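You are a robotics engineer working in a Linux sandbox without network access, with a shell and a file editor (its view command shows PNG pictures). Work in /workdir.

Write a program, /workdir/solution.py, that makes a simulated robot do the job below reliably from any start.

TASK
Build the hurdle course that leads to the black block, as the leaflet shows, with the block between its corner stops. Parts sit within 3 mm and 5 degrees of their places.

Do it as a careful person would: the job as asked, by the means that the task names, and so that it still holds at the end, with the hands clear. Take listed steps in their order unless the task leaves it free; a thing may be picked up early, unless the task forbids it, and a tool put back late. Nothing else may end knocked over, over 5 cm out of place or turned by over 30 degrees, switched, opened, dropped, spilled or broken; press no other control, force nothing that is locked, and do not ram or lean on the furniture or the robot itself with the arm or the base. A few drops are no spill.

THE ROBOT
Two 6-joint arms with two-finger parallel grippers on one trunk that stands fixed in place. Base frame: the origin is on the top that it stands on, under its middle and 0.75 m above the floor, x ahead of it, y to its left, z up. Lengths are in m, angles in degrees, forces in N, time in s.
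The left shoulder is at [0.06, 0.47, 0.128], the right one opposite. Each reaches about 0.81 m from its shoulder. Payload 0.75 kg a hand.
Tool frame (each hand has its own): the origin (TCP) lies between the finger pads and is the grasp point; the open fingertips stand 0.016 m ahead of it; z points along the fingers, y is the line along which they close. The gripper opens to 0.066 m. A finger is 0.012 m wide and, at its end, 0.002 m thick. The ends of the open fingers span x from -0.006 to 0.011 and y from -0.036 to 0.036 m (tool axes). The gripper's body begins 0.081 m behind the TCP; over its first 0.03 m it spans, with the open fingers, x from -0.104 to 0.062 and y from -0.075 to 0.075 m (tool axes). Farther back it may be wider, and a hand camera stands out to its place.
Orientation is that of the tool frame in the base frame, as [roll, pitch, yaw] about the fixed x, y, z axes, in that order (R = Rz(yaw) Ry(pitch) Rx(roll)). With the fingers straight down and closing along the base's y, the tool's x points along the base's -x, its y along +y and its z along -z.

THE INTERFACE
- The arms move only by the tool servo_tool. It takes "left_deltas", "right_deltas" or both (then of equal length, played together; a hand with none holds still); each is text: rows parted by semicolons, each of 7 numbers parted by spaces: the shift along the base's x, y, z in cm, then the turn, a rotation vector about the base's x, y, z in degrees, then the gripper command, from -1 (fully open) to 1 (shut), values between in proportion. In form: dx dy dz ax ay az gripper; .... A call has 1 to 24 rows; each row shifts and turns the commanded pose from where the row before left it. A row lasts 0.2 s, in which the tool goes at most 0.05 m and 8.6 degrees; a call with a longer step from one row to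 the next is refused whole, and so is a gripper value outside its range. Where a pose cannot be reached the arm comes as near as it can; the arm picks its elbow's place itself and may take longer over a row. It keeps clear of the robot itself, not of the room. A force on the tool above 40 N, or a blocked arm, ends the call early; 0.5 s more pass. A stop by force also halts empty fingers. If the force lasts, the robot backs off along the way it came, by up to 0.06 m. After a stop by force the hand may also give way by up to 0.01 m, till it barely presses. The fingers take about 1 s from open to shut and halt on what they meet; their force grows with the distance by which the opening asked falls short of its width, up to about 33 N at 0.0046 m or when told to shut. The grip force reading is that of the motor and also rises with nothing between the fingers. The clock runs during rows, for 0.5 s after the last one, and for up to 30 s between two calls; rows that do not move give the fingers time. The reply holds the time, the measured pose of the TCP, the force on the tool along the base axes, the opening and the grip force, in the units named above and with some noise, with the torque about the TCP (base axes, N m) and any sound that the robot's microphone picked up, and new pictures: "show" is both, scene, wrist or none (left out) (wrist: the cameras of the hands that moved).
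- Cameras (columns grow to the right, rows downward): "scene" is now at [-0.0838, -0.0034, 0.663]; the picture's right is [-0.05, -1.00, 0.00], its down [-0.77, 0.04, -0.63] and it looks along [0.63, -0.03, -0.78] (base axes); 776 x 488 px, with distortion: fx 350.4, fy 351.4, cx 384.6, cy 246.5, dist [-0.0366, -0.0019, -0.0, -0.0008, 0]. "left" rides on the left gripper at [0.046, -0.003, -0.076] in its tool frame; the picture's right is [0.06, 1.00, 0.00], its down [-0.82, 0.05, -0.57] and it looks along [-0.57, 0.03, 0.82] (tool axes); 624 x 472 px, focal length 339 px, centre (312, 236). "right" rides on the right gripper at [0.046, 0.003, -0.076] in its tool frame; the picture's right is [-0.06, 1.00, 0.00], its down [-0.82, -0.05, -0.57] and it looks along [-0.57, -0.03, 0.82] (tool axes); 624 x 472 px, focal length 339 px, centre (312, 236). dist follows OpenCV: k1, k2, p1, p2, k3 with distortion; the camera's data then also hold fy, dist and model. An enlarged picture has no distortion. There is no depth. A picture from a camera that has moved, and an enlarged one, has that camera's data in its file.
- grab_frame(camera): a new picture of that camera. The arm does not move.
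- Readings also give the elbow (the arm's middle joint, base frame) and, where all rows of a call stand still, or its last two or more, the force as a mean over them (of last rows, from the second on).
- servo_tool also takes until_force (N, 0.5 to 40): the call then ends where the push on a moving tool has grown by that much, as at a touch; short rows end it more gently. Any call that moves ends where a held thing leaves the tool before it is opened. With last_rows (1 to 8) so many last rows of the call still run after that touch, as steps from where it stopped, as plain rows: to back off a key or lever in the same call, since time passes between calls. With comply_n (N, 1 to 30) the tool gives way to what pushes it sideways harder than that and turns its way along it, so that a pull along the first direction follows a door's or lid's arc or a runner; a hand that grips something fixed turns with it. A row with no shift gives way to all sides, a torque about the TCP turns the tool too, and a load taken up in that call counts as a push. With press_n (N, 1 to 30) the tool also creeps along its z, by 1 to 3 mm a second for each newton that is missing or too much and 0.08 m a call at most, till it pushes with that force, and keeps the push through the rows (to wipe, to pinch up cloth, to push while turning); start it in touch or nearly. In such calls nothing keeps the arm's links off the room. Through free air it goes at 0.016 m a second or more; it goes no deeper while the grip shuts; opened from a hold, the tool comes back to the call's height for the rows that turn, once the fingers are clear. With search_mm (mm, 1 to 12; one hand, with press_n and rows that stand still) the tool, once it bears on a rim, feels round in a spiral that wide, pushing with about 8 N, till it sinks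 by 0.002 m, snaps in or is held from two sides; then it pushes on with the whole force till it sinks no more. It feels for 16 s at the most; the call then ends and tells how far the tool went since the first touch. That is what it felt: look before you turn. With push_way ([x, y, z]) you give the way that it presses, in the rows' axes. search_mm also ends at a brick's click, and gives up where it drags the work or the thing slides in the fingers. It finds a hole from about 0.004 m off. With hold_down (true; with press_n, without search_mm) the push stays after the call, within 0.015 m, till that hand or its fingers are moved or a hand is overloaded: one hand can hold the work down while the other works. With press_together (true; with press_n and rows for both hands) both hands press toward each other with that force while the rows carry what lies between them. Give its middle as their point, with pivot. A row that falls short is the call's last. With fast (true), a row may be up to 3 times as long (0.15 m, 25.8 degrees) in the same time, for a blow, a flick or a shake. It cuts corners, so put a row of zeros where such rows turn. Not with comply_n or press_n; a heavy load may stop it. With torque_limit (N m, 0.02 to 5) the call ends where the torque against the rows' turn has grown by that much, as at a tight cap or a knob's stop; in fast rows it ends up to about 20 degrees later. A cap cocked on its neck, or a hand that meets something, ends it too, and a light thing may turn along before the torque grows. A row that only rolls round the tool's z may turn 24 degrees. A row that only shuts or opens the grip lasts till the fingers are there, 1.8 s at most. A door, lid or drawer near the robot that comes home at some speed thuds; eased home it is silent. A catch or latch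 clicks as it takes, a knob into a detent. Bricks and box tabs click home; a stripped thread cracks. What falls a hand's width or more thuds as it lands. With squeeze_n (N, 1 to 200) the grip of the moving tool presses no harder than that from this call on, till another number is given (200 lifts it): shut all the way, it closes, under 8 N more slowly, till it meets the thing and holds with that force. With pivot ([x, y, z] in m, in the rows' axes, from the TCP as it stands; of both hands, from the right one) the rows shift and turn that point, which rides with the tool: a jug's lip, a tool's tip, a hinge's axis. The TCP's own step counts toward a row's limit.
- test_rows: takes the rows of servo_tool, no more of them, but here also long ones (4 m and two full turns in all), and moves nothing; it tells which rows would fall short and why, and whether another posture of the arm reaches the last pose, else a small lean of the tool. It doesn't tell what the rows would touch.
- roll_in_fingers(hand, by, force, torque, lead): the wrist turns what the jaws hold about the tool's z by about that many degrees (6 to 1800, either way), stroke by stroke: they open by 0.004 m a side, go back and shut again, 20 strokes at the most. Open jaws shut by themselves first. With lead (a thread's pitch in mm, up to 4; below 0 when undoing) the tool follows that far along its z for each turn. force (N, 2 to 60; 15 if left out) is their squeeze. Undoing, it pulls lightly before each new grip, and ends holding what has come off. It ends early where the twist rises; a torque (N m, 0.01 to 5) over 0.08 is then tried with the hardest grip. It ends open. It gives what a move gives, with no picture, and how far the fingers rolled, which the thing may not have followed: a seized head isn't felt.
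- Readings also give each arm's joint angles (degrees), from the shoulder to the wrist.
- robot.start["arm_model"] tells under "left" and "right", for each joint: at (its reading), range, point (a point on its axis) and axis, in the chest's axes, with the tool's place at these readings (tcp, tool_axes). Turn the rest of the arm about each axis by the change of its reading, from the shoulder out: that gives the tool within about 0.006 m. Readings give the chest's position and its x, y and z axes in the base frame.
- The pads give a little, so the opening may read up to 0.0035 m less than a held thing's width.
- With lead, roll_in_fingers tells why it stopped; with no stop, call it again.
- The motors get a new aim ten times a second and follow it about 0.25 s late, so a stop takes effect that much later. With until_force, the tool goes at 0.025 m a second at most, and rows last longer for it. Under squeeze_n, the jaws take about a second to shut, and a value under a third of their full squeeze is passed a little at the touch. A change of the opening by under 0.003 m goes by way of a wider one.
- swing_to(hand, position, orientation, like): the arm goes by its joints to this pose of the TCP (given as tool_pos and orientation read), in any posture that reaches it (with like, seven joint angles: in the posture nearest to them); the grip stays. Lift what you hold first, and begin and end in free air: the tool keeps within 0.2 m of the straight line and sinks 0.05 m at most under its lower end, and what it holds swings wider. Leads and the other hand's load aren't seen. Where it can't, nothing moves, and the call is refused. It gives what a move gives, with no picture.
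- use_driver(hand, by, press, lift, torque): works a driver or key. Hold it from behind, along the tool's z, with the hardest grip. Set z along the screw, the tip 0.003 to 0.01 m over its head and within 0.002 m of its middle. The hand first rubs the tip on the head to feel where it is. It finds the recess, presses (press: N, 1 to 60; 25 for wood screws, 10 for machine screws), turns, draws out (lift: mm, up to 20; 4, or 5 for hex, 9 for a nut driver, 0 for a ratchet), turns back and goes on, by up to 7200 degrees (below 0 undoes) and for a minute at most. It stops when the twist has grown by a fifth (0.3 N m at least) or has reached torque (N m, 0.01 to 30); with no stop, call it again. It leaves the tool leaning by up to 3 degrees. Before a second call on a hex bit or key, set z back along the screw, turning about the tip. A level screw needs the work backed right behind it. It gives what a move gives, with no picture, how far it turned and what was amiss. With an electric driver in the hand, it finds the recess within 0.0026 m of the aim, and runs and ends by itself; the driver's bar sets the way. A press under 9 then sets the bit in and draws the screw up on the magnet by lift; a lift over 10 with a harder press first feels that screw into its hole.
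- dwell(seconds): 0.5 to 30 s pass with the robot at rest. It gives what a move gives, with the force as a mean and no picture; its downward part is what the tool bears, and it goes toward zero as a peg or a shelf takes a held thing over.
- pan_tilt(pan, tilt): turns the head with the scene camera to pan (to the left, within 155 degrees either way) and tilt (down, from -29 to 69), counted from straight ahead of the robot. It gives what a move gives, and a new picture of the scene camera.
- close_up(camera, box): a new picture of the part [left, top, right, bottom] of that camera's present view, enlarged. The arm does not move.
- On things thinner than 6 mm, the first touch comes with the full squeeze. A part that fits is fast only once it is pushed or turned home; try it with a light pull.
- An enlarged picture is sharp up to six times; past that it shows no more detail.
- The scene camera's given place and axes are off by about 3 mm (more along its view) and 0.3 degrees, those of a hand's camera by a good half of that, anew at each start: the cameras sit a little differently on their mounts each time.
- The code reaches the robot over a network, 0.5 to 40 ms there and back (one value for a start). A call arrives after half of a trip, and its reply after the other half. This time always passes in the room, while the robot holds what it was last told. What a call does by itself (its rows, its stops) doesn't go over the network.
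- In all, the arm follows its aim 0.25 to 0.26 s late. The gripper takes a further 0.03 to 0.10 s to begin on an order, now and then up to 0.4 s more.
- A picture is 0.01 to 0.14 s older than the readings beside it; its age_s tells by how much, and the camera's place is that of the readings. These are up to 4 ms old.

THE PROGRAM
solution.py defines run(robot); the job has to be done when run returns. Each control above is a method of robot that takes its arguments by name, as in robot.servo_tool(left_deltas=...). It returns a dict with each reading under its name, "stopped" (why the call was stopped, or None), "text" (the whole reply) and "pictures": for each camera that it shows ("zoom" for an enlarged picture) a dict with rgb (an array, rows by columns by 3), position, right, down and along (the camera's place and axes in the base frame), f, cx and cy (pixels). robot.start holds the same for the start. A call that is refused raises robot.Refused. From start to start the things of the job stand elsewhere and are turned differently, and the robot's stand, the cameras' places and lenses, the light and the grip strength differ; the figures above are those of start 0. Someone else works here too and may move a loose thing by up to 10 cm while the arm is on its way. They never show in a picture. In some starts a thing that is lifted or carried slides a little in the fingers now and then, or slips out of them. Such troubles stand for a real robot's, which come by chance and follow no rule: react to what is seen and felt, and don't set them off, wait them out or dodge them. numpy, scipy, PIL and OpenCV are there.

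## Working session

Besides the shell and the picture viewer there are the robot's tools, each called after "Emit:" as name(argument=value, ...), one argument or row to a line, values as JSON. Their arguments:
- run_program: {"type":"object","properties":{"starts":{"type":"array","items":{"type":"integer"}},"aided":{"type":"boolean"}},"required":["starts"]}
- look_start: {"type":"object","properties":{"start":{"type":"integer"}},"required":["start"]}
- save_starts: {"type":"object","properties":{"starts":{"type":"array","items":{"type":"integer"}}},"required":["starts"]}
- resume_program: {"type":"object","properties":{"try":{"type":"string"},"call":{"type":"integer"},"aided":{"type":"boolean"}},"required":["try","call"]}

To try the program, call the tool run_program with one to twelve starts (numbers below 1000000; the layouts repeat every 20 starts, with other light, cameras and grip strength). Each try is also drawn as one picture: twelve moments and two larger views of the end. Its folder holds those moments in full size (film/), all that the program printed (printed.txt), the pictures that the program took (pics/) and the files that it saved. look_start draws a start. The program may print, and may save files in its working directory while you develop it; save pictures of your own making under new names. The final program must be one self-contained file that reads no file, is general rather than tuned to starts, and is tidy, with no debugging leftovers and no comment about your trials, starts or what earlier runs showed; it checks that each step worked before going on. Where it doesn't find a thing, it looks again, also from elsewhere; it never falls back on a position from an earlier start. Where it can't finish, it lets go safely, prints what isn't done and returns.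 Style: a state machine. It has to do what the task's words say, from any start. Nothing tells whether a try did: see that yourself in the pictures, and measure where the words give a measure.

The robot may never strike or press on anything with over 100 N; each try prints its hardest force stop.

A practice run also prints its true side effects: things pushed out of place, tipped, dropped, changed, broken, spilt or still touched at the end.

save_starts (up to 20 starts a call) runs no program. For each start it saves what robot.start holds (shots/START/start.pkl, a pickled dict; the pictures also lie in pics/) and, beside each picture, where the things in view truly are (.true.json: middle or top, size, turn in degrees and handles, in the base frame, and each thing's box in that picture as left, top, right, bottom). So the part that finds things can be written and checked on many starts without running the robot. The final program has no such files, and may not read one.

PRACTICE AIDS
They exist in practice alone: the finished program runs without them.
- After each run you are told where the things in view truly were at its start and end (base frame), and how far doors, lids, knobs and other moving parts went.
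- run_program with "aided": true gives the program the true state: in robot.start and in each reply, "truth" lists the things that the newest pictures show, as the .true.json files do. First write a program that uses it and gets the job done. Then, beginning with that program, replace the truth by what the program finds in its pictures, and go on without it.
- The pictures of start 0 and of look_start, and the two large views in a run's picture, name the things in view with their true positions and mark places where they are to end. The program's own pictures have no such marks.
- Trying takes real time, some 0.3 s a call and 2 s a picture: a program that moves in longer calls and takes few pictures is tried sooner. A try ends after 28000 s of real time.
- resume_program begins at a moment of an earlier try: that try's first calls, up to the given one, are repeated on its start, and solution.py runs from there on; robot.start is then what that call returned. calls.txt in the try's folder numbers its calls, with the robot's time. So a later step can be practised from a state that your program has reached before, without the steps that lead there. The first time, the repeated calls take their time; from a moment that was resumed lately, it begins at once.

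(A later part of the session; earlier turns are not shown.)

```bash
cd /workdir && cat src/d_arm.py
```

```text
# ---------------------------------------------------------------- the arms

SHOULDERS = {'left': (0.06, 0.47, 0.128), 'right': (0.06, -0.47, 0.128)}
JOINT_SIGNS = {'left': np.array([-1, 1, 1, -1, 1, -1]), 'right': np.ones(6)}
UPPER_ARM, FOREARM, HAND = np.array([0.05955, 0, 0.3]), 0.3, 0.1997
REACH = 0.6
LINK = block_solid((-50, -50, -40), (65, 50, 345))
JOINT_LOW = np.array([-150, -98, 25, -115, 15, -170]) * DEG
JOINT_HIGH = np.array([150, 66, 168, 115, 121, 170]) * DEG
TYPICAL_LOAD = np.array([1, 7, 3.5, 0.3, 0.3, 0.05])
JOINT_SAG = np.array([0, -1.2, -0.35, -0.27, -0.24, -0.1]) * DEG
JOINT_FRICTION = np.array([0.12, 1.0, 0.37, 0.13, 0.2, 0.2]) * DEG
JOINT_STILL = np.array([0.02, 0.02, 0.025, 0.06, 0.06, 0.15]) * DEG
MODEL_DOUBT = np.r_[np.full(6, 2 * DEG), np.array([0.01, 1, 1, 0.4, 0.4, 0.1]) * DEG,
                    np.full(3, 0.3 * DEG), np.full(3, 5 * MM), np.full(3, 0.2 * DEG), np.full(3, 1.5 * MM)]
MODEL_NOISE = np.r_[np.full(3, 0.08 * DEG), np.full(3, 0.3 * MM)]
FAST, SLOW, GENTLE = 32 * MM, 10 * MM, 3.5 * MM


def spins(axis, angles):
    i, j = (axis + 1) % 3, (axis + 2) % 3
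    result = np.zeros(np.shape(angles) + (3, 3))
    result[..., axis, axis] = 1
    result[..., i, i] = result[..., j, j] = np.cos(angles)
    result[..., j, i] = np.sin(angles)
    result[..., i, j] = -np.sin(angles)
    return result


def links_of(joints):
    """The elbow, the wrist and the rotation after each joint, from the shoulder."""
    rotations = list(itertools.accumulate((spins(axis, joints[..., k]) for k, axis in enumerate((2, 1, 1, 2, 1, 2))),
                                          np.matmul))
    elbow = rotations[1] @ UPPER_ARM
    return elbow, elbow + rotations[2][..., 2] * FOREARM, rotations


def tool_of(joints):
    _, wrist, rotations = links_of(joints)
    frames = np.zeros(joints.shape[:-1] + (4, 4))
    frames[..., :3, :3], frames[..., :3, 3], frames[..., 3, 3] = rotations[5], wrist + rotations[5][..., 2] * HAND, 1
    return frames


def joints_of(frames):
    """Joint angles for tool poses counted from the shoulder; out of reach the arm is stretched."""
    wrist = frames[..., :3, 3] - HAND * frames[..., :3, 2]
    upper, offset = np.linalg.norm(UPPER_ARM), np.arctan2(UPPER_ARM[0], UPPER_ARM[2])
    bend = np.arccos(np.clip(((wrist ** 2).sum(-1) - upper ** 2 - FOREARM ** 2) / (2 * upper * FOREARM), -1, 1))
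    waist = np.arctan2(wrist[..., 1], wrist[..., 0])
    shoulder = (np.arctan2(np.hypot(wrist[..., 0], wrist[..., 1]), wrist[..., 2]) - offset
                - np.arctan2(FOREARM * np.sin(bend), upper + FOREARM * np.cos(bend)))
    rest = np.swapaxes(spins(2, waist) @ spins(1, shoulder + bend + offset), -1, -2) @ frames[..., :3, :3]
    return np.stack([waist, shoulder, bend + offset, np.arctan2(rest[..., 1, 2], rest[..., 0, 2]),
                     np.arccos(np.clip(rest[..., 2, 2], -1, 1)), np.arctan2(rest[..., 2, 1], -rest[..., 2, 0])], -1)


def within_limits(joints):
    return ((joints > JOINT_LOW) & (joints < JOINT_HIGH)).all(-1)


def load_of(joints):
    """The torque of the arm's weight on each joint, as a share of a typical one."""
    elbow, wrist, rotations = links_of(joints)
    forward, hand = rotations[2][..., 2], rotations[5]
    masses = [(0.8, elbow * 0.7), (0.35, elbow + forward * 0.1), (0.45, elbow + forward * 0.24),
              (0.12, wrist + hand[..., 2] * 0.045), (0.6, wrist + hand @ (-0.015, 0, 0.085))]
    hinges = [(0 * elbow, rotations[0][..., 1]), (elbow, rotations[0][..., 1]), (wrist, forward),
              (wrist, rotations[3][..., 1]), (wrist, hand[..., 2])]
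    torques = [sum((axis * np.cross(centre - point, -9.81 * mass * UP)).sum(-1) for mass, centre in masses[k:])
               for k, (point, axis) in enumerate(hinges)]
    return np.stack([0 * torques[0]] + torques, -1) / TYPICAL_LOAD


def read_pose(reply, side):
    return pose(reply[f'{side}_tool_pos'], Rotation.from_euler('xyz', reply[f'{side}_orientation'], True).as_matrix())


def subdivided(path, stride, swing=6.5 * DEG):
    """The joint path, without its first point, in steps that move the tool by a stride at the most."""
    path = np.asarray(path)
    dense = np.vstack([np.linspace(a, b, 12, endpoint=False) for a, b in zip(path, path[1:])] + [path[-1:]])
    tools = tool_of(dense)
    turned = np.arccos(np.clip(((tools[1:, :3, :3] * tools[:-1, :3, :3]).sum((1, 2)) - 1) / 2, -1, 1))
    effort = np.maximum(np.linalg.norm(np.diff(tools[:, :3, 3], axis=0), axis=1) / stride,
                        np.maximum(turned, abs(np.diff(dense, axis=0)).max(1)) / swing)
    done = np.r_[0, np.cumsum(effort + 1e-9)]
    wanted = np.linspace(0, done[-1], int(done[-1]) + 2)[1:]
    return np.stack([np.interp(wanted, done, column) for column in dense.T], 1)


class Interrupted(Exception):
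    """A move ended early or somewhere else than it should."""


class Arm:
    """One arm. Its joints are the true angles, which a calibration derives from the readings."""

    def __init__(self, robot, side):
        self.robot, self.side, self.shoulder = robot, side, pose(SHOULDERS[side])
        self.errors, self.sightings = np.zeros(len(MODEL_DOUBT)), []
        self.doubt = np.diag(MODEL_DOUBT ** 2)
        self.told_mount = inverse(read_pose(robot.start, side)) @ told_pose(robot.start['pictures'][side])
        self.white = white_of(robot.start['pictures'][side])
        self.grip, self.way, self.trims = -1.0, np.zeros(6), np.zeros((2, 6))
        self.command = None
        self.note(robot.start)

    def note(self, reply):
        self.reading = joints_of(inverse(self.shoulder) @ read_pose(reply, self.side))
        self.opening = reply[f'{self.side}_gripper_width']
        return reply

    def look(self, screens=(), point=None, half_width=None):
        """A view of the hand's camera, enlarged round a point if one is given; the hand is among its screens."""
        if point is None:
            picture = self.robot.grab_frame(camera=self.side)['pictures'][self.side]
        else:
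            picture = enlarged(self.robot, self.side, self.robot.start['pictures'][self.side],
                               self.tool @ self.mount, point, half_width)
        self.reading = joints_of(inverse(self.shoulder) @ told_pose(picture) @ inverse(self.told_mount))
        return View(picture, self.tool @ self.mount, self.white, hand_solids(self.tool, self.opening)[:2] + list(screens))

    # ---- the calibrated model

    def cameras_at(self, readings, errors):
        joints = readings + errors[:6] + errors[6:12] * load_of(readings)
        return nudged(self.shoulder, errors[12:18]) @ tool_of(joints) @ nudged(self.told_mount, errors[18:])

    @property
    def base(self):
        return nudged(self.shoulder, self.errors[12:18])

    @property
    def mount(self):
        return nudged(self.told_mount, self.errors[18:])

    @property
    def joints(self):
        return self.reading + self.errors[:6] + self.errors[6:12] * load_of(self.reading)

    @property
    def tool(self):
        return self.tools_at(self.joints)

    def tools_at(self, joints):
        return self.base @ tool_of(joints)

    def forearm_points(self, joints):
        """Points along the underside of the forearm."""
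        elbow, wrist, _ = links_of(joints)
        middle = apply(self.base, elbow[:, None] + (wrist - elbow)[:, None] * np.linspace(0, 1.1, 16)[:, None])
        return np.hstack([middle + offset for offset in np.array([(0, 0, -45), (25, 25, -35), (25, -25, -35),
                                                                  (-25, 25, -35), (-25, -25, -35)]) * MM])

    def link_solids(self, into):
        """The upper arm and the forearm as they stand, in the frame into which a pose leads."""
        elbow, _, rotations = links_of(self.joints)
        return [(LINK, into @ self.base @ frame) for frame in (pose(rotation=rotations[1]), pose(elbow, rotations[2]))]

    def solve(self, tools):
        return joints_of(inverse(self.base) @ tools)

    def camera_slopes(self, readings):
        """The cameras at some readings, and how they move with each error of the model."""
        cameras = self.cameras_at(readings, self.errors)
        moved = np.array([self.cameras_at(readings, self.errors + step) for step in np.eye(len(self.errors)) * 1e-6])
        skew = moved[..., :3, :3] @ np.swapaxes(cameras[:, :3, :3], 1, 2)
        steps = np.concatenate([skew[..., (2, 0, 1), (1, 2, 0)], moved[..., :3, 3] - cameras[:, :3, 3]], -1)
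        return cameras, steps.transpose(1, 2, 0) / 1e-6

    def camera_doubt(self):
        slope = self.camera_slopes(self.reading[None])[1][0]
        return np.sqrt(np.diag(slope @ self.doubt @ slope.T) + MODEL_NOISE ** 2)

    def learn(self, sighting):
        """Refits the model with one more measured camera pose."""
        spread = np.linalg.inv(sighting.weight + np.eye(6)) + np.diag(MODEL_NOISE ** 2)
        self.sightings.append((self.reading, sighting.frame, np.linalg.inv(spread)))
        readings, frames, weights = (np.array(column) for column in zip(*self.sightings))
        for _ in range(4):
            cameras, slopes = self.camera_slopes(readings)
            gaps = np.array([difference(camera, frame) for camera, frame in zip(cameras, frames)])
            trust = 1 / np.maximum(1, np.einsum('ni,nij,nj->n', gaps, weights, gaps) / 20) ** 0.5
            weighted = np.swapaxes(slopes, 1, 2) @ weights * trust[:, None, None]
            self.doubt = np.linalg.inv((weighted @ slopes).sum(0) + np.diag(MODEL_DOUBT ** -2))
            self.errors = self.errors + self.doubt @ ((weighted @ gaps[..., None]).sum(0)[:, 0]
                                                      - self.errors / MODEL_DOUBT ** 2)

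    # ---- moving

    def swing(self, tool):
        """Goes by the robot's own path to a pose as it reads, after which the command is known."""
        angles = np.insert(joints_of(inverse(self.shoulder) @ tool) * JOINT_SIGNS[self.side], 2, 0) / DEG
        reply = self.note(self.robot.swing_to(
            hand=self.side, position=tool[:3, 3].tolist(), like=angles.tolist(),
            orientation=Rotation.from_matrix(tool[:3, :3]).as_euler('xyz', degrees=True).tolist()))
        self.command, self.way = None if reply['stopped'] else tool, np.zeros(6)
        if reply['stopped']:
            raise Interrupted(reply['stopped'])

    def lag(self, readings, way):
        """By how much the command has to lead joints that move the given way."""
        return JOINT_SAG * load_of(readings) + JOINT_FRICTION * way + np.where(way > 0, self.trims[1], self.trims[0])

    def send(self, commands, **options):
        """Plays commanded tool poses, one to a row."""
        rows = []
        for command in commands:
            step = difference(self.command, command)
            count = int(max(np.linalg.norm(step[:3]) / (8.3 * DEG), np.linalg.norm(step[3:]) / 0.048)) + 1
            rows += [' '.join(f'{value:.4f}' for value in (*step[3:] * 100 / count, *step[:3] / DEG / count, self.grip))] * count
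            self.command = command
        for first in range(0, len(rows), 24):
            reply = self.note(self.robot.servo_tool(**{f'{self.side}_deltas': ';'.join(rows[first:first + 24])}, **options))
            if reply['stopped']:
                self.command = None
                raise Interrupted(reply['stopped'])
        return reply

    def follow(self, legs, stride, free=True):
        """Moves along legs of joint angles, pausing at the corners and leading each joint by its friction."""
        start, mark, aims = self.joints, self.reading, []
        for leg in legs:
            joints = subdivided([start, *np.atleast_2d(leg)], stride)
            readings = joints - self.errors[:6] - self.errors[6:12] * load_of(joints - self.errors[:6])
            before = readings[0] - joints[0] + start
            for reading in readings:
                moved = abs(reading - mark) > JOINT_STILL
                way, mark = np.where(moved, np.sign(reading - mark), self.way), np.where(moved, reading, mark)
                if (way != self.way)[:3].any() and (stride < FAST or reading is readings[0] or not aims):
                    aims.append(before + self.lag(before, way))
                self.way, before = way, reading
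                aims.append(reading + self.lag(reading, way))
            aims.append(aims[-1])
            start = joints[-1]
        self.send(self.shoulder @ tool_of(np.array(aims)))
        short = before - self.reading
        if free:
            if np.linalg.norm(self.tool[:3, 3] - self.tools_at(start)[:3, 3]) > 15 * MM or abs(short).max() > 4 * DEG:
                self.command = None
                raise Interrupted('the arm did not get there')
            self.trims[(self.way > 0).astype(int), range(6)] += 0.8 * np.clip(short, -0.4 * DEG, 0.4 * DEG)

    def line_to(self, tool):
        """Joint angles along the straight way from the present tool pose to another."""
        start = self.tool
        step = difference(start, tool)
        shares = np.linspace(0, 1, int(np.linalg.norm(step[3:]) / (8 * MM)) + 2)[1:]
        joints = self.solve(np.array([nudged(start, step * share) for share in shares]))
        if abs(np.diff(np.vstack([self.joints, joints]), axis=0)).max() > 60 * DEG:
            raise Interrupted('no straight way')
        return joints

    def glide(self, tool, stride=SLOW, free=True):
        self.follow([self.line_to(tool)], stride, free)

    def settle(self, tool, tolerance, point=(0, 0, 0)):
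        """Glides to a tool pose and corrects until a point of the tool is within the tolerance."""
        for _ in range(6):
            miss = difference(self.tool, tool, point)
            if np.linalg.norm(miss[3:]) < tolerance and np.linalg.norm(miss[:3]) < 0.6 * DEG:
                break
            self.glide(tool)

    def set_opening(self, opening):
        self.grip = float(np.clip(1 - 2 * opening / OPEN, -1, 1))
        self.send([self.command] * 2)

    def regain(self, shift):
        """After a move that ended early: backs off by a shift and takes up a known command again."""
        self.command = self.shoulder @ tool_of(self.reading)
        self.send([shifted(self.command, shift * share) for share in np.linspace(0.2, 1, 5)])
        self.swing(shifted(self.shoulder @ tool_of(self.reading), 20 * MM * UP))
```

```bash
cd /workdir && cat src/e_world.py
```

```text
# ---------------------------------------------------------------- what stands on the table

@dataclass(eq=False)
class Part:
    """A part that has been found, with the head camera's close view of it."""
    kind: Kind
    frame: np.ndarray
    view: View = None

    @property
    def centre(self):
        return apply(self.frame, self.kind.shape.centre)

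    @property
    def solids(self):
        return [(solid, self.frame) for solid in self.kind.shape.solids]


def offness(goal, frame):
    """How far (m) and by what angle a part's pose is from a goal."""
    centre, twins = goal.kind.shape.centre, goal.frame @ np.array(goal.kind.symmetries)
    if goal.kind is BAR:
        angle = min(angle_between(frame[:3, 0], way * goal.frame[:3, 0]) for way in (-1, 1))
    else:
        angle = min(np.linalg.norm(spin_between(twin, frame)) for twin in twins)
    return np.linalg.norm(apply(frame, centre) - apply(goal.frame, centre)), angle


class Relief:
    """A height map of the obstacles, widened by a few margins, on a grid of millimetres."""
    CORNER, CELLS = np.array([-0.3, -1.0]), (1200, 2000)
    MARGINS = np.array([0, 1.5, 3, 6, 12]) * MM
    OVERHEAD = np.array([0.8, 1.2, 1.6, 9]) * MM
    LEVEL = 0.1 * MM

    def __init__(self, solids):
        self.heights = np.zeros(self.CELLS, np.uint16)
        for solid, frame in solids:
            self.draw(solid, frame)
        self.maps = [self.heights]
        for radius in (2, 1, 3, 6):
            disc = np.uint8(np.hypot(*np.mgrid[-radius:radius + 1, -radius:radius + 1]) < radius + 0.2)
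            self.maps.append(cv2.dilate(self.maps[-1], disc if radius > 1 else np.ones((3, 3), np.uint8)))

    def draw(self, solid, frame):
        corners = (apply(frame, solid.points)[:, :2] - self.CORNER) / MM
        low = np.clip(corners.min(0) - 3, 0, self.CELLS).astype(int)
        high = np.clip(corners.max(0) + 4, 0, self.CELLS).astype(int)
        x, y = (np.arange(low[k], high[k], dtype=np.float32) * MM + self.CORNER[k] for k in (0, 1))
        top, bottom = np.full((len(x), len(y)), 6.0, np.float32), np.full((len(x), len(y)), -6.0, np.float32)
        for a, b, c, d in solid.planes @ inverse(frame):
            level = (solid.radius * 0.7 - d - a * x[:, None] - b * y) / (c if abs(c) > 1e-6 else 1e-6)
            if c > -1e-6:
                top = np.minimum(top, level)
            else:
                bottom = np.maximum(bottom, level)
        window = self.heights[low[0]:high[0], low[1]:high[1]]
        np.maximum(window, (np.where(top > bottom, top, 0).clip(0) / self.LEVEL + 0.5).astype(np.uint16), out=window)

    def cells(self, points):
        cells = ((points[..., :2] - self.CORNER.astype(np.float32)) / np.float32(MM) + 0.5).astype(np.int32)
        return cells[..., 0].clip(0, self.CELLS[0] - 1) * self.CELLS[1] + cells[..., 1].clip(0, self.CELLS[1] - 1)

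    def room_of(self, points):
        """The widest margin that each set of points (sets, points, 3) keeps; zero if it touches."""
        levels = np.full(len(points), len(self.OVERHEAD))
        cells, heights = self.cells(points).ravel(), points[..., 2].ravel()
        near = np.arange(len(cells))
        for level in reversed(range(len(self.OVERHEAD))):
            near = near[heights[near] < self.maps[level + 1].ravel()[cells[near]] * self.LEVEL + self.OVERHEAD[level]]
            levels[near // points.shape[1]] = level
        return self.MARGINS[levels]

    def room(self, frames, cloud):
        frames = frames.astype(np.float32)
        return self.room_of(cloud.astype(np.float32) @ np.swapaxes(frames[:, :3, :3], 1, 2) + frames[:, None, :3, 3])


def resting_doubt(kind, frame, height=4 * MM):
    """How far a guessed pose of a loose part may be off; upright parts stand straight."""
    tilt = 0.005 if frame[2, 2] > 0.995 and kind is not BAR else 0.12
    return np.r_[tilt, tilt, 0.2, 0.01, 0.01, height]


def best_fit(kind, views, guesses):
    """The guess that fits best after refining, judged by its outline and by its silhouette in the first view."""
    def merit(fit):
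        return fit.match + match_silhouettes(kind.shape, views[0], [fit.frame], views[0].colour(kind.shape.colour), 0)[0][0]
    return max((fit_part(kind.shape, guess, views, resting_doubt(kind, guess)) for guess in guesses), key=merit)


class World:
    """The plate, the fixtures and the parts, as the head camera finds them."""
    ROBOT = [(Solid(np.vstack([round_points([(0, 65)], 12), round_points([(450, 40)], 12) - (0.08, 0, 0)])), pose((0.01, 0, 0)))]
    ROBOT += [(Solid(round_points([(0, 112), (25, 112), (135, 60)], 12)), pose((x, y, 0))) for x, y, _ in SHOULDERS.values()]

    def __init__(self, robot):
        self.robot = robot
        self.plate = self.picture = self.camera = self.white = None
        self.floors, self.fixtures, self.parts = [], list(self.ROBOT), []

    def solids(self, without=None):
        return self.floors + self.fixtures + [entry for part in self.parts if part is not without for entry in part.solids]

    def floor_under(self, points):
        """The height of the table, board or plate under each point, or of the socket or notch there."""
        heights = np.zeros(len(points))
        for solid, frame in self.floors:
            local = apply(inverse(frame), points)[:, :2]
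            inside = (abs(local - solid.centre[:2]) < np.ptp(solid.points[:, :2], axis=0) / 2 - MM).all(1)
            depth = 3 * MM if solid in RACKS else 0 if solid.size > 0.1 else HOLDER_DEPTH
            heights[inside] = np.maximum(heights[inside], solid.points[:, 2].max() - depth)
        return heights

    def settled(self, shape, frame, way=UP):
        """The pose moved along a direction until the shape rests on what is under it."""
        for _ in range(3):
            points = apply(frame, shape.cloud)
            frame = shifted(frame, -way / way[2] * (points[:, 2] - self.floor_under(points)).min())
        return frame

    # ---- pictures of the head camera

    def look_at(self, point, half_width, screens=()):
        picture = enlarged(self.robot, 'scene', self.picture, self.camera, point, half_width)
        return View(picture, self.camera, self.white, screens, 1.2 * MM)

    def overview(self):
        """The head camera's whole view without distortion, with sharper enlargements of the table set in."""
        picture, scale = self.picture, 2.3
        plain = self.robot.grab_frame(camera='scene')['pictures']['scene']['rgb']
        lens = np.array([[picture['f'], 0, picture['cx'] - 0.5], [0, picture['fy'], picture['cy'] - 0.5], [0, 0, 1]])
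        focal, size = picture['f'] * scale, (np.array(plain.shape[1::-1]) * scale).astype(int)
        ideal = np.array([[focal, 0, size[0] / 2 - 0.5], [0, focal, size[1] / 2 - 0.5], [0, 0, 1]])
        grid = cv2.initUndistortRectifyMap(lens, np.array(picture['dist'], float), None, ideal, tuple(size), cv2.CV_32FC1)
        whole = View({'rgb': cv2.remap(plain, *grid, cv2.INTER_LINEAR), 'f': focal, 'cx': size[0] / 2, 'cy': size[1] / 2},
                     self.camera, self.white)
        for y in (0.42, -0.42, 0.0):
            tile = self.look_at(np.array([0.35, y, 0]), 0.235)
            ratio = focal / tile.focal
            warp = np.c_[np.eye(2) * ratio, whole.middle - tile.middle * ratio]
            cv2.warpAffine(tile.rgb, warp, tuple(size), whole.rgb, cv2.INTER_LINEAR, cv2.BORDER_TRANSPARENT)
        return whole

    # ---- the things that stay

    def find_plate(self, pan, tilt):
        """Turns the head, finds the plate by its marks and calibrates the head camera on it."""
        self.picture = self.robot.pan_tilt(pan=pan, tilt=tilt)['pictures']['scene']
        self.camera, self.white = told_pose(self.picture), white_of(self.picture)
        view, cell = self.overview(), 2 * MM
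        ground = np.stack(np.meshgrid(np.arange(-0.1, 0.8, cell), np.arange(-0.7, 0.7, cell), PLATE_TOP, indexing='ij'), -1)[:, :, 0]
        dark = cv2.GaussianBlur(sample(darkness(view, 25), view.project(ground)), (0, 0), 0.8)
        probes, weights = mark_probes()
        found = []
        for yaw in np.arange(0, 360, 2) * DEG:
            stencil = np.zeros((181, 181), np.float32)
            np.add.at(stencil, tuple(np.round(apply(turn(2, yaw), probes)[:, :2] / cell + 90).astype(int).T), weights)
            _, score, _, (column, row) = cv2.minMaxLoc(cv2.matchTemplate(dark, stencil, cv2.TM_CCORR))
            found.append((score, pose((*ground[row + 90, column + 90, :2], 0)) @ turn(2, yaw)))
        plate = max(found, key=lambda entry: entry[0])[1]
        views = [self.look_at(apply(plate, (0, y, PLATE_TOP)), 0.1) for y in (-0.085, 0.085)]
        sighting = sight_plate(views, plate, np.r_[np.full(3, 0.03), np.full(3, 0.02)], (14, 10, 6, 4, 2, 2))
        if sighting.match < 0.6 or sighting.count < 100:
            return False
        drift = self.camera @ inverse(sighting.frame)
        self.plate = pose((*apply(drift @ plate, (0, 0, 0))[:2], 0)) @ turn(2, np.arctan2(*(drift @ plate)[1::-1, 0]))
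        self.camera = self.plate @ inverse(plate) @ sighting.frame
        self.floors = [(PLATE.solids[0], self.plate)]
        return True

    def find_upright(self, shape, view, mask, area, yaws):
        """The best place for a big upright thing within an area (low x, high x, low y, high y) of the plate's frame."""
        seeds = [self.plate @ pose((x, y, 0)) for x in np.arange(*area[:2], 0.08) for y in np.arange(*area[2:], 0.08)]
        found = [(0.0, None)]
        for seed in seeds:
            if sample(mask, view.project(apply(seed, shape.cloud[::7]))).mean() > 0.3:
                found.append(match_silhouettes(shape, view, [seed @ turn(2, yaw * DEG) for yaw in yaws], mask, 0.06)[0])
        score, frame = max(found, key=lambda entry: entry[0])
        if score < 0.45:
            return None
        frame = match_silhouettes(shape, view, [frame @ turn(2, yaw * DEG) for yaw in range(-6, 7, 2)], mask, 0.02)[0][1]
        return fit_part(shape, frame, [view], np.r_[1e-4, 1e-4, 0.05, 0.01, 0.01, 1e-5], (12, 8, 5, 3, 2)).frame

    def find_fixtures(self):
        """Finds the kit boards with their holders, and the things that stand at the back."""
        view = self.overview()
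        view.screens = list(self.floors)
        filled = cv2.morphologyEx(view.colour('wood'), cv2.MORPH_CLOSE, np.ones((35, 35), np.uint8))

        def blackness(fittings, frame):
            return sum(sample(view.colour('black'), view.project(apply(frame, (solid.points + solid.centre) / 2))).mean()
                       - 0.3 for solid in fittings)

        for side in (-1, 1):
            board = self.find_upright(BOARD, view, filled, (-0.12, 0.17, *sorted((side * 0.2, side * 0.5))), range(-45, 45, 9))
            if board is None:
                continue
            fittings, board = max(itertools.product(BOARD_FITTINGS, board @ quarter_turns(4)), key=lambda entry: blackness(*entry))
            self.floors += [(solid, board) for solid in BOARD.solids + fittings]
            filled *= 1 - silhouette(BOARD, board, view)
        for shape, mask, yaws in ((CARTON, filled, (-12, 0, 12)), (LEAFLET, view.colour('paper'), (-12, 0, 12)),
                                  (BOTTLE, view.colour('crimson'), (0,))):
            frame = self.find_upright(shape, view, mask, (0.12, 0.45, -0.65, 0.65), yaws)
            if frame is not None:
                self.fixtures += [(solid, frame) for solid in shape.solids]

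    # ---- the parts

    def lying_guesses(self, kind, view, point):
        """All resting poses of a kind that put its centre where a view shows a point."""
        pixel, guesses = view.project(point), []
        floor = self.floor_under(view.ground(pixel, 0.02)[None])[0]
        for frame in kind.resting_turns:
            centre = apply(frame, kind.shape.centre)
            guesses.append(shifted(frame, view.ground(pixel, floor + centre[2] - kind.shape.lowest(frame)) - centre))
        return guesses

    def identify(self, kind, view, point, wander):
        """The part of a kind that a view shows near a point, or None."""
        shape = kind.shape
        ranked = match_silhouettes(shape, view, self.lying_guesses(kind, view, point), view.colour(shape.colour), wander)
        if ranked[0][0] < 0.3:
            return None
        way = unit(view.eye - point)
        fit = best_fit(kind, [view], [self.settled(shape, frame, way) for _, frame in ranked[:10]])
        if fit.match < 0.42 or fit.count < 15:
            return None
        return Part(kind, self.settled(shape, fit.frame, way), view)

    def remeasure(self, part, view):
        """Refines a part's pose with a close view from the hand; False if that doesn't show the part."""
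        kind, shape = part.kind, part.kind.shape
        fit = fit_part(shape, part.frame, [view], resting_doubt(kind, part.frame, 1.5 * MM), (6, 4, 3, 2, 1.2, 0.8, 0.6))
        if fit.match < 0.8:
            other = self.identify(kind, view, part.centre, 0.02)
            if other:
                other = fit_part(shape, other.frame, [view], resting_doubt(kind, other.frame, 1.5 * MM))
                fit = other if other.match > fit.match + 0.08 else fit
        if fit.match < 0.45 or fit.count < 20:
            return False
        if part.view is not None:
            both = fit_part(shape, fit.frame, [view, part.view], resting_doubt(kind, fit.frame, 1.5 * MM))
            fit = both if both.matches[0] > fit.match - 0.1 and both.matches[1] > 0.5 else fit
        part.frame = fit.frame
        return True

    def unexplained(self, kind, view):
        """Points of the kind's colour in a view, with their extent, that no known thing accounts for; biggest first."""
        shape = kind.shape
        known = np.zeros((view.height, view.width), np.uint8)
        for part in self.parts:
            if part.kind is kind:
                known |= silhouette(shape, part.frame, view)
        mask = view.colour(shape.colour) * (1 - cv2.dilate(known, np.ones((7, 7), np.uint8)))
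        thin = np.ones((13, 13) if kind is BLOCK else (3, 3), np.uint8)
        _, _, boxes, middles = cv2.connectedComponentsWithStats(cv2.morphologyEx(np.uint8(mask > 0.5), cv2.MORPH_OPEN, thin))
        spots = []
        for box, middle in sorted(zip(boxes[1:], middles[1:]), key=lambda entry: -entry[0][4]):
            point = view.ground(middle, 0.02)
            scale = view.scale_at(point)
            least = 0.0025 if kind is BLOCK else 0.00006
            if least < box[4] / scale ** 2 < 0.03 and np.linalg.norm(point[:2]) < 0.95 and point[0] > -0.1:
                spots.append((point, max(box[2:4]) / scale))
        return mask, spots

    def find_part(self, kind, view, look_at, hand=()):
        """Finds one more part of a kind in a wide view, takes a close look at it and adds it."""
        mask, spots = self.unexplained(kind, view)
        view.screens = self.fixtures + list(hand)
        for point, extent in spots:
            wander = kind.shape.size if kind is BAR else max(extent / 2, 0.01)
            score, frame = match_silhouettes(kind.shape, view, self.lying_guesses(kind, view, point), mask, wander)[0]
            centre = apply(frame, kind.shape.centre)
            if score > 0.3 and view.shows(apply(frame, kind.shape.cloud)).mean() > 0.3:
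                close = look_at(centre, kind.shape.size * 1.2, self.solids())
                for part in self.parts:
                    if part.kind is kind:
                        close.colour(kind.shape.colour)[silhouette(kind.shape, part.frame, close) > 0] = 0
                part = self.identify(kind, close, centre, 0.012)
                if part:
                    self.parts.append(part)
                    return True
        return False

    def coverage(self, part, view):
        """The share of a part's visible bulk that has its colour in a view (1 if it is hidden)."""
        shape = part.kind.shape
        points = np.vstack([solid.centre + (solid.points - solid.centre) * share for share in (0.3, 0.6)
                            for solid in shape.solids if solid.coloured and solid is not PEG])
        points = apply(part.frame, points)
        view.screens = self.fixtures + [entry for other in self.parts if other is not part for entry in other.solids]
        seen = view.shows(points)
        return sample(view.colour(shape.colour), view.project(points[seen])).mean() if seen.mean() > 0.2 else 1.0

    def part_in(self, goal):
        """The known part that sits in a goal, or None."""
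        for part in self.parts:
            if part.kind is goal.kind:
                distance, angle = offness(goal, part.frame)
                if distance < 2.5 * MM and angle < 4.5 * DEG:
                    return part
        return None

    def survey(self, goals):
        """Forgets the parts that are gone and looks for all that are missing."""
        view = self.overview()
        self.parts = [part for part in self.parts if self.coverage(part, view) > 0.6]
        for kind in sorted(KINDS, key=lambda kind: -kind.shape.size * (kind is not BAR)):
            for goal in goals:
                if goal.kind is kind and self.missing(kind) and not self.part_in(goal):
                    self.find_seated(goal, view)
            while self.missing(kind) and self.find_part(kind, view, self.look_at):
                pass

    def missing(self, kind):
        return sum(part.kind is kind for part in self.parts) < kind.count

    def find_seated(self, goal, view):
        """Adds the part that sits in or close to a goal, if the overview shows one there."""
        part = Part(goal.kind, goal.frame)
        if 0.6 < self.coverage(part, view) and view.shows(part.centre[None])[0]:
            part.view = self.look_at(part.centre, goal.kind.shape.size * 1.2, self.solids())
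            fit = fit_part(goal.kind.shape, goal.frame, [part.view], np.r_[0.02, 0.02, 0.1, 0.004, 0.004, 0.0005])
            if fit.match > 0.55:
                self.parts.append(Part(goal.kind, fit.frame, part.view))
```

```bash
cd /workdir && cat src/f_plan.py
```

```text
# ---------------------------------------------------------------- planning

LIFT = 28 * MM
FINGER_GAPS = ((8 * MM, 0.0), (3.5 * MM, 0.8))
ROOM_COSTS = np.array([np.inf, 2.5, 1.0, 0.1, 0.0])
REGRASP_COST = 4.0


def backed(tools, distances):
    """Tool poses drawn back along their fingers."""
    result = np.array(tools)
    result[..., :3, 3] -= result[..., :3, 2] * np.asarray(distances)[..., None]
    return result


def rate(arm, grasps, frames, relief, wanted=None):
    """What each grasp costs on a part at each pose (inf where the arm can't do it), and how wide to open."""
    tools = (frames[None] @ grasps.frames[:, None]).reshape(-1, 4, 4)
    grasp = np.repeat(np.arange(len(grasps.frames)), len(frames))
    costs, openings = np.full(len(tools), np.inf), np.zeros(len(tools))
    left = np.flatnonzero((tools[:, 2, 2] < -np.cos(70 * DEG)) & (abs(tools[:, 2, 1]) < np.sin(42 * DEG))
                          & (True if wanted is None else wanted[grasp]))
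    stations = np.stack([backed(tools[left], grasps.backs[grasp[left]] * share) for share in (0, 0.3, 0.65, 1)]
                        + [shifted(tools[left], LIFT * UP)])
    joints = arm.solve(stations)
    able = within_limits(joints).all(0) & (abs(joints - joints[0]) < 50 * DEG).all((0, 2))
    left, stations, joints = left[able], stations[:4, able], joints[0, able]
    room = np.minimum(relief.room(stations[0], BODY_CLOUD), relief.room_of(arm.forearm_points(joints)))
    left, stations, joints, room = left[room > 0], stations[:, room > 0], joints[room > 0], room[room > 0]
    room = np.minimum(room, relief.room(stations[3], BODY_CLOUD))
    posture = (0.6 * (np.arccos(-tools[left, 2, 2].clip(-1)) / (30 * DEG)) ** 2 + 0.6 * (tools[left, 2, 1] / 0.35) ** 2
               + np.maximum(0, 45 * DEG - joints[:, 2]) / (20 * DEG) + np.maximum(0, 35 * DEG - joints[:, 4]) / (20 * DEG)
               + 0.2 * (joints[:, 5] / np.pi) ** 2)
    for width in np.unique(grasps.widths[grasp[left]]):
        mine = grasps.widths[grasp[left]] == width
        least = np.minimum(room[mine], relief.room(stations[0, mine], finger_cloud(width)))
        for gap, gap_cost in FINGER_GAPS:
            opening = min(width + 2 * gap, OPEN)
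            rooms = [least] + [relief.room(station[mine], finger_cloud(opening)) for station in stations]
            cost = posture[mine] + gap_cost + ROOM_COSTS[np.searchsorted(Relief.MARGINS, np.min(rooms, 0))]
            better = left[mine][cost < costs[left[mine]]]
            openings[better], costs[left[mine]] = opening, np.minimum(cost, costs[left[mine]])
    return costs.reshape(-1, len(frames)), openings.reshape(-1, len(frames))


@dataclass(eq=False)
class Place:
    """Where a part may be let go, with the cost of doing so and of all that has to follow."""
    frame: np.ndarray
    cost: float
    goal: Goal = None
    settled: np.ndarray = None


@dataclass(eq=False)
class Move:
    """A part, the arm and the grasp to take it with, and the places to which it may go."""
    cost: float
    part: Part
    arm: Arm
    tool: np.ndarray
    grasp: int
    opening: float
    places: list


def free_spots(world, relief, part):
    """Flat, empty spots of the table, some between the arms and some near the part."""
    step = 5
    heights = cv2.dilate(relief.heights, np.ones((step, step), np.uint8))[::step, ::step].astype(np.float32) * Relief.LEVEL
    points = np.dstack([(np.indices(heights.shape).transpose(1, 2, 0) * step * MM + Relief.CORNER), heights])

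    def disc(radius):
        return cv2.getStructuringElement(cv2.MORPH_ELLIPSE, (2 * int(radius / MM / step) + 1,) * 2)

    footprint = disc(part.kind.shape.size + 10 * MM)
    flat = (cv2.dilate(heights, footprint) - cv2.erode(heights, footprint) < MM) & (heights < PLATE_TOP + MM)
    points, crowding = points[flat], (cv2.dilate(heights, disc(0.1)) - heights)[flat]
    table = np.vstack([apply(frame, solid.points) for solid, frame in world.floors] + list(SHOULDERS.values()))
    sides = ConvexHull(table[:, :2]).equations
    holes = apply(world.plate, np.array([(*hole, 0) for hole in HOLES]) * MM)[:, :2]
    usable = (points[:, :2] @ sides[:, :2].T + sides[:, 2]).max(1) < -0.03
    usable &= np.linalg.norm(points[:, None, :2] - holes, axis=2).min(1) > part.kind.shape.size + 8 * MM
    points, crowding = points[usable], crowding[usable]
    reaches = np.linalg.norm(points[:, None, :2] - np.array(list(SHOULDERS.values()))[:, :2], axis=2)
    spots = []
    for count, remoteness in ((6, reaches.max(1)), (4, abs(reaches.min(1) - 0.38) + 0.3 * np.linalg.norm(points - part.centre, axis=1))):
        for _ in range(count):
            badness = remoteness + crowding.clip(0.02, 0.15)
            for spot in spots:
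                badness[np.linalg.norm(points - spot, axis=1) < 0.06] = np.inf
            if len(badness) and np.isfinite(badness.min()):
                spots.append(points[badness.argmin()])
    return spots


def waystations(world, relief, part, arms, ends):
    """Spots and poses in which a part can be put down on its way, priced by the cheapest way on from there."""
    kind, places = part.kind, []
    symmetries = np.array(kind.symmetries)
    for spot, yaw, (released, settled, cost) in itertools.product(
            free_spots(world, relief, part), np.arange(0, 360, 30 if kind is STOP else 15 if kind is BAR else 45) * DEG, kind.set_downs):
        frames = [turn(2, yaw) @ upright_turn(up) for up in (released, settled)]
        frames = [shifted(frame, spot - (*apply(frame, kind.shape.centre)[:2], kind.shape.lowest(frame))) for frame in frames]
        if not any(abs(place.frame @ symmetries - frames[0]).max((1, 2)).min() < 1e-6 for place in places[-40:]):
            places.append(Place(frames[0], cost + REGRASP_COST, None, frames[1]))
    put, take = {}, {}
    for arm in arms:
        for table, frames in ((put, [place.frame for place in places]), (take, [place.settled for place in places])):
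            for frame in frames:
                key = (arm.side, frame.tobytes())
                table[key] = put[key] if key in put else rate(arm, kind.grasps, frame @ symmetries, relief)[0].min(1)
    direct = {arm: place_costs(arm, kind, kind.grasps, ends, relief).min(0) for arm in arms}
    onward = np.full(len(places), np.inf)
    for _ in range(3):
        after = {arm: np.min([direct[arm]] + [put[arm.side, place.frame.tobytes()] + place.cost + later
                                              for place, later in zip(places, onward)], 0) for arm in arms}
        onward = np.array([min((take[arm.side, place.settled.tobytes()] + after[arm]).min() for arm in arms)
                           for place in places])
    return [Place(place.frame, place.cost + later, None, place.settled)
            for place, later in zip(places, onward) if np.isfinite(later)]


def place_costs(arm, kind, grasps, places, relief, wanted=None):
    """The cost of going on by each place (rows) with each grasp (columns)."""
    rows = [rate(arm, grasps, place.frame @ np.array(kind.symmetries), relief, wanted)[0].min(1) + place.cost
            + grasps.costs * (1.0 if place.goal else 0.3) for place in places]
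    return np.array(rows).reshape(len(places), len(grasps.costs))


def cheapest_move(part, arms, places, relief, aversion):
    """The best way to take a part so that it can go to one of the places, or None."""
    kind, moves = part.kind, []
    frames = part.frame @ np.array(kind.symmetries)
    for arm in arms:
        costs, openings = rate(arm, kind.grasps, frames, relief)
        costs += aversion(arm, frames[None] @ kind.grasps.frames[:, None])
        wanted = np.isfinite(costs).any(1)
        if wanted.any():
            onward = place_costs(arm, kind, kind.grasps, places, relief, wanted)
            costs += onward.min(0)[:, None]
            grasp, twin = np.unravel_index(costs.argmin(), costs.shape)
            best = [places[k] for k in np.argsort(onward.min(1))[:40] if not places[k].goal]
            moves.append(Move(costs[grasp, twin], part, arm, frames[twin] @ kind.grasps.frames[grasp], grasp,
                              openings[grasp, twin], [place for place in places if place.goal] + best))
    return min((move for move in moves if np.isfinite(move.cost)), key=lambda move: move.cost, default=None)


def rising(arm, joints, height):
    """Joint angles that raise the tool straight to a height, drawing in where the arm is too short."""
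    tool = tool_of(joints)
    rises = np.linspace(0, max(height - arm.tools_at(joints)[2, 3], 1e-4), 12)
    tools = np.repeat(tool[None], len(rises), 0)
    wrists = tool[:3, 3] - HAND * tool[:3, 2] + rises[:, None] * UP
    reach = max(REACH - 10 * MM, np.linalg.norm(wrists[0]))
    wrists[:, :2] *= np.minimum(1, np.sqrt((reach ** 2 - wrists[:, 2] ** 2).clip(1e-4)) / np.hypot(*wrists[:, :2].T))[:, None]
    tools[:, :3, 3] = wrists + HAND * tool[:3, 2]
    path = np.unwrap(np.vstack([joints, joints_of(tools)]), axis=0)[1:]
    return np.clip(path, np.minimum(JOINT_LOW, joints), np.maximum(JOINT_HIGH, joints))


def find_path(arm, end, cloud, relief):
    """Legs of joint angles up, across and down to end, as low as keeps the cloud well clear; or None."""
    def rooms(joints):
        return np.minimum(relief.room(arm.tools_at(joints), cloud), relief.room_of(arm.forearm_points(joints)))

    start = arm.joints
    heights = arm.tools_at(np.array([start, end]))[:, 2, 3]
    for height in np.arange(heights.min(), 0.46, 0.015):
        up, down = rising(arm, start, height), rising(arm, end, height)
        across_rooms = rooms(np.vstack([up[-1], subdivided([up[-1], down[-1]], 12 * MM, 3 * DEG)]))
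        if across_rooms.min() == Relief.MARGINS[-1]:
            if all(room.min() >= min(room[0], 6 * MM) for room in (rooms(up), rooms(down))):
                return [leg for leg, needed in ((up, height > heights[0] + MM), (down[-1], True),
                                                (down[::-1], height > heights[1] + MM)) if needed]
    return None
```

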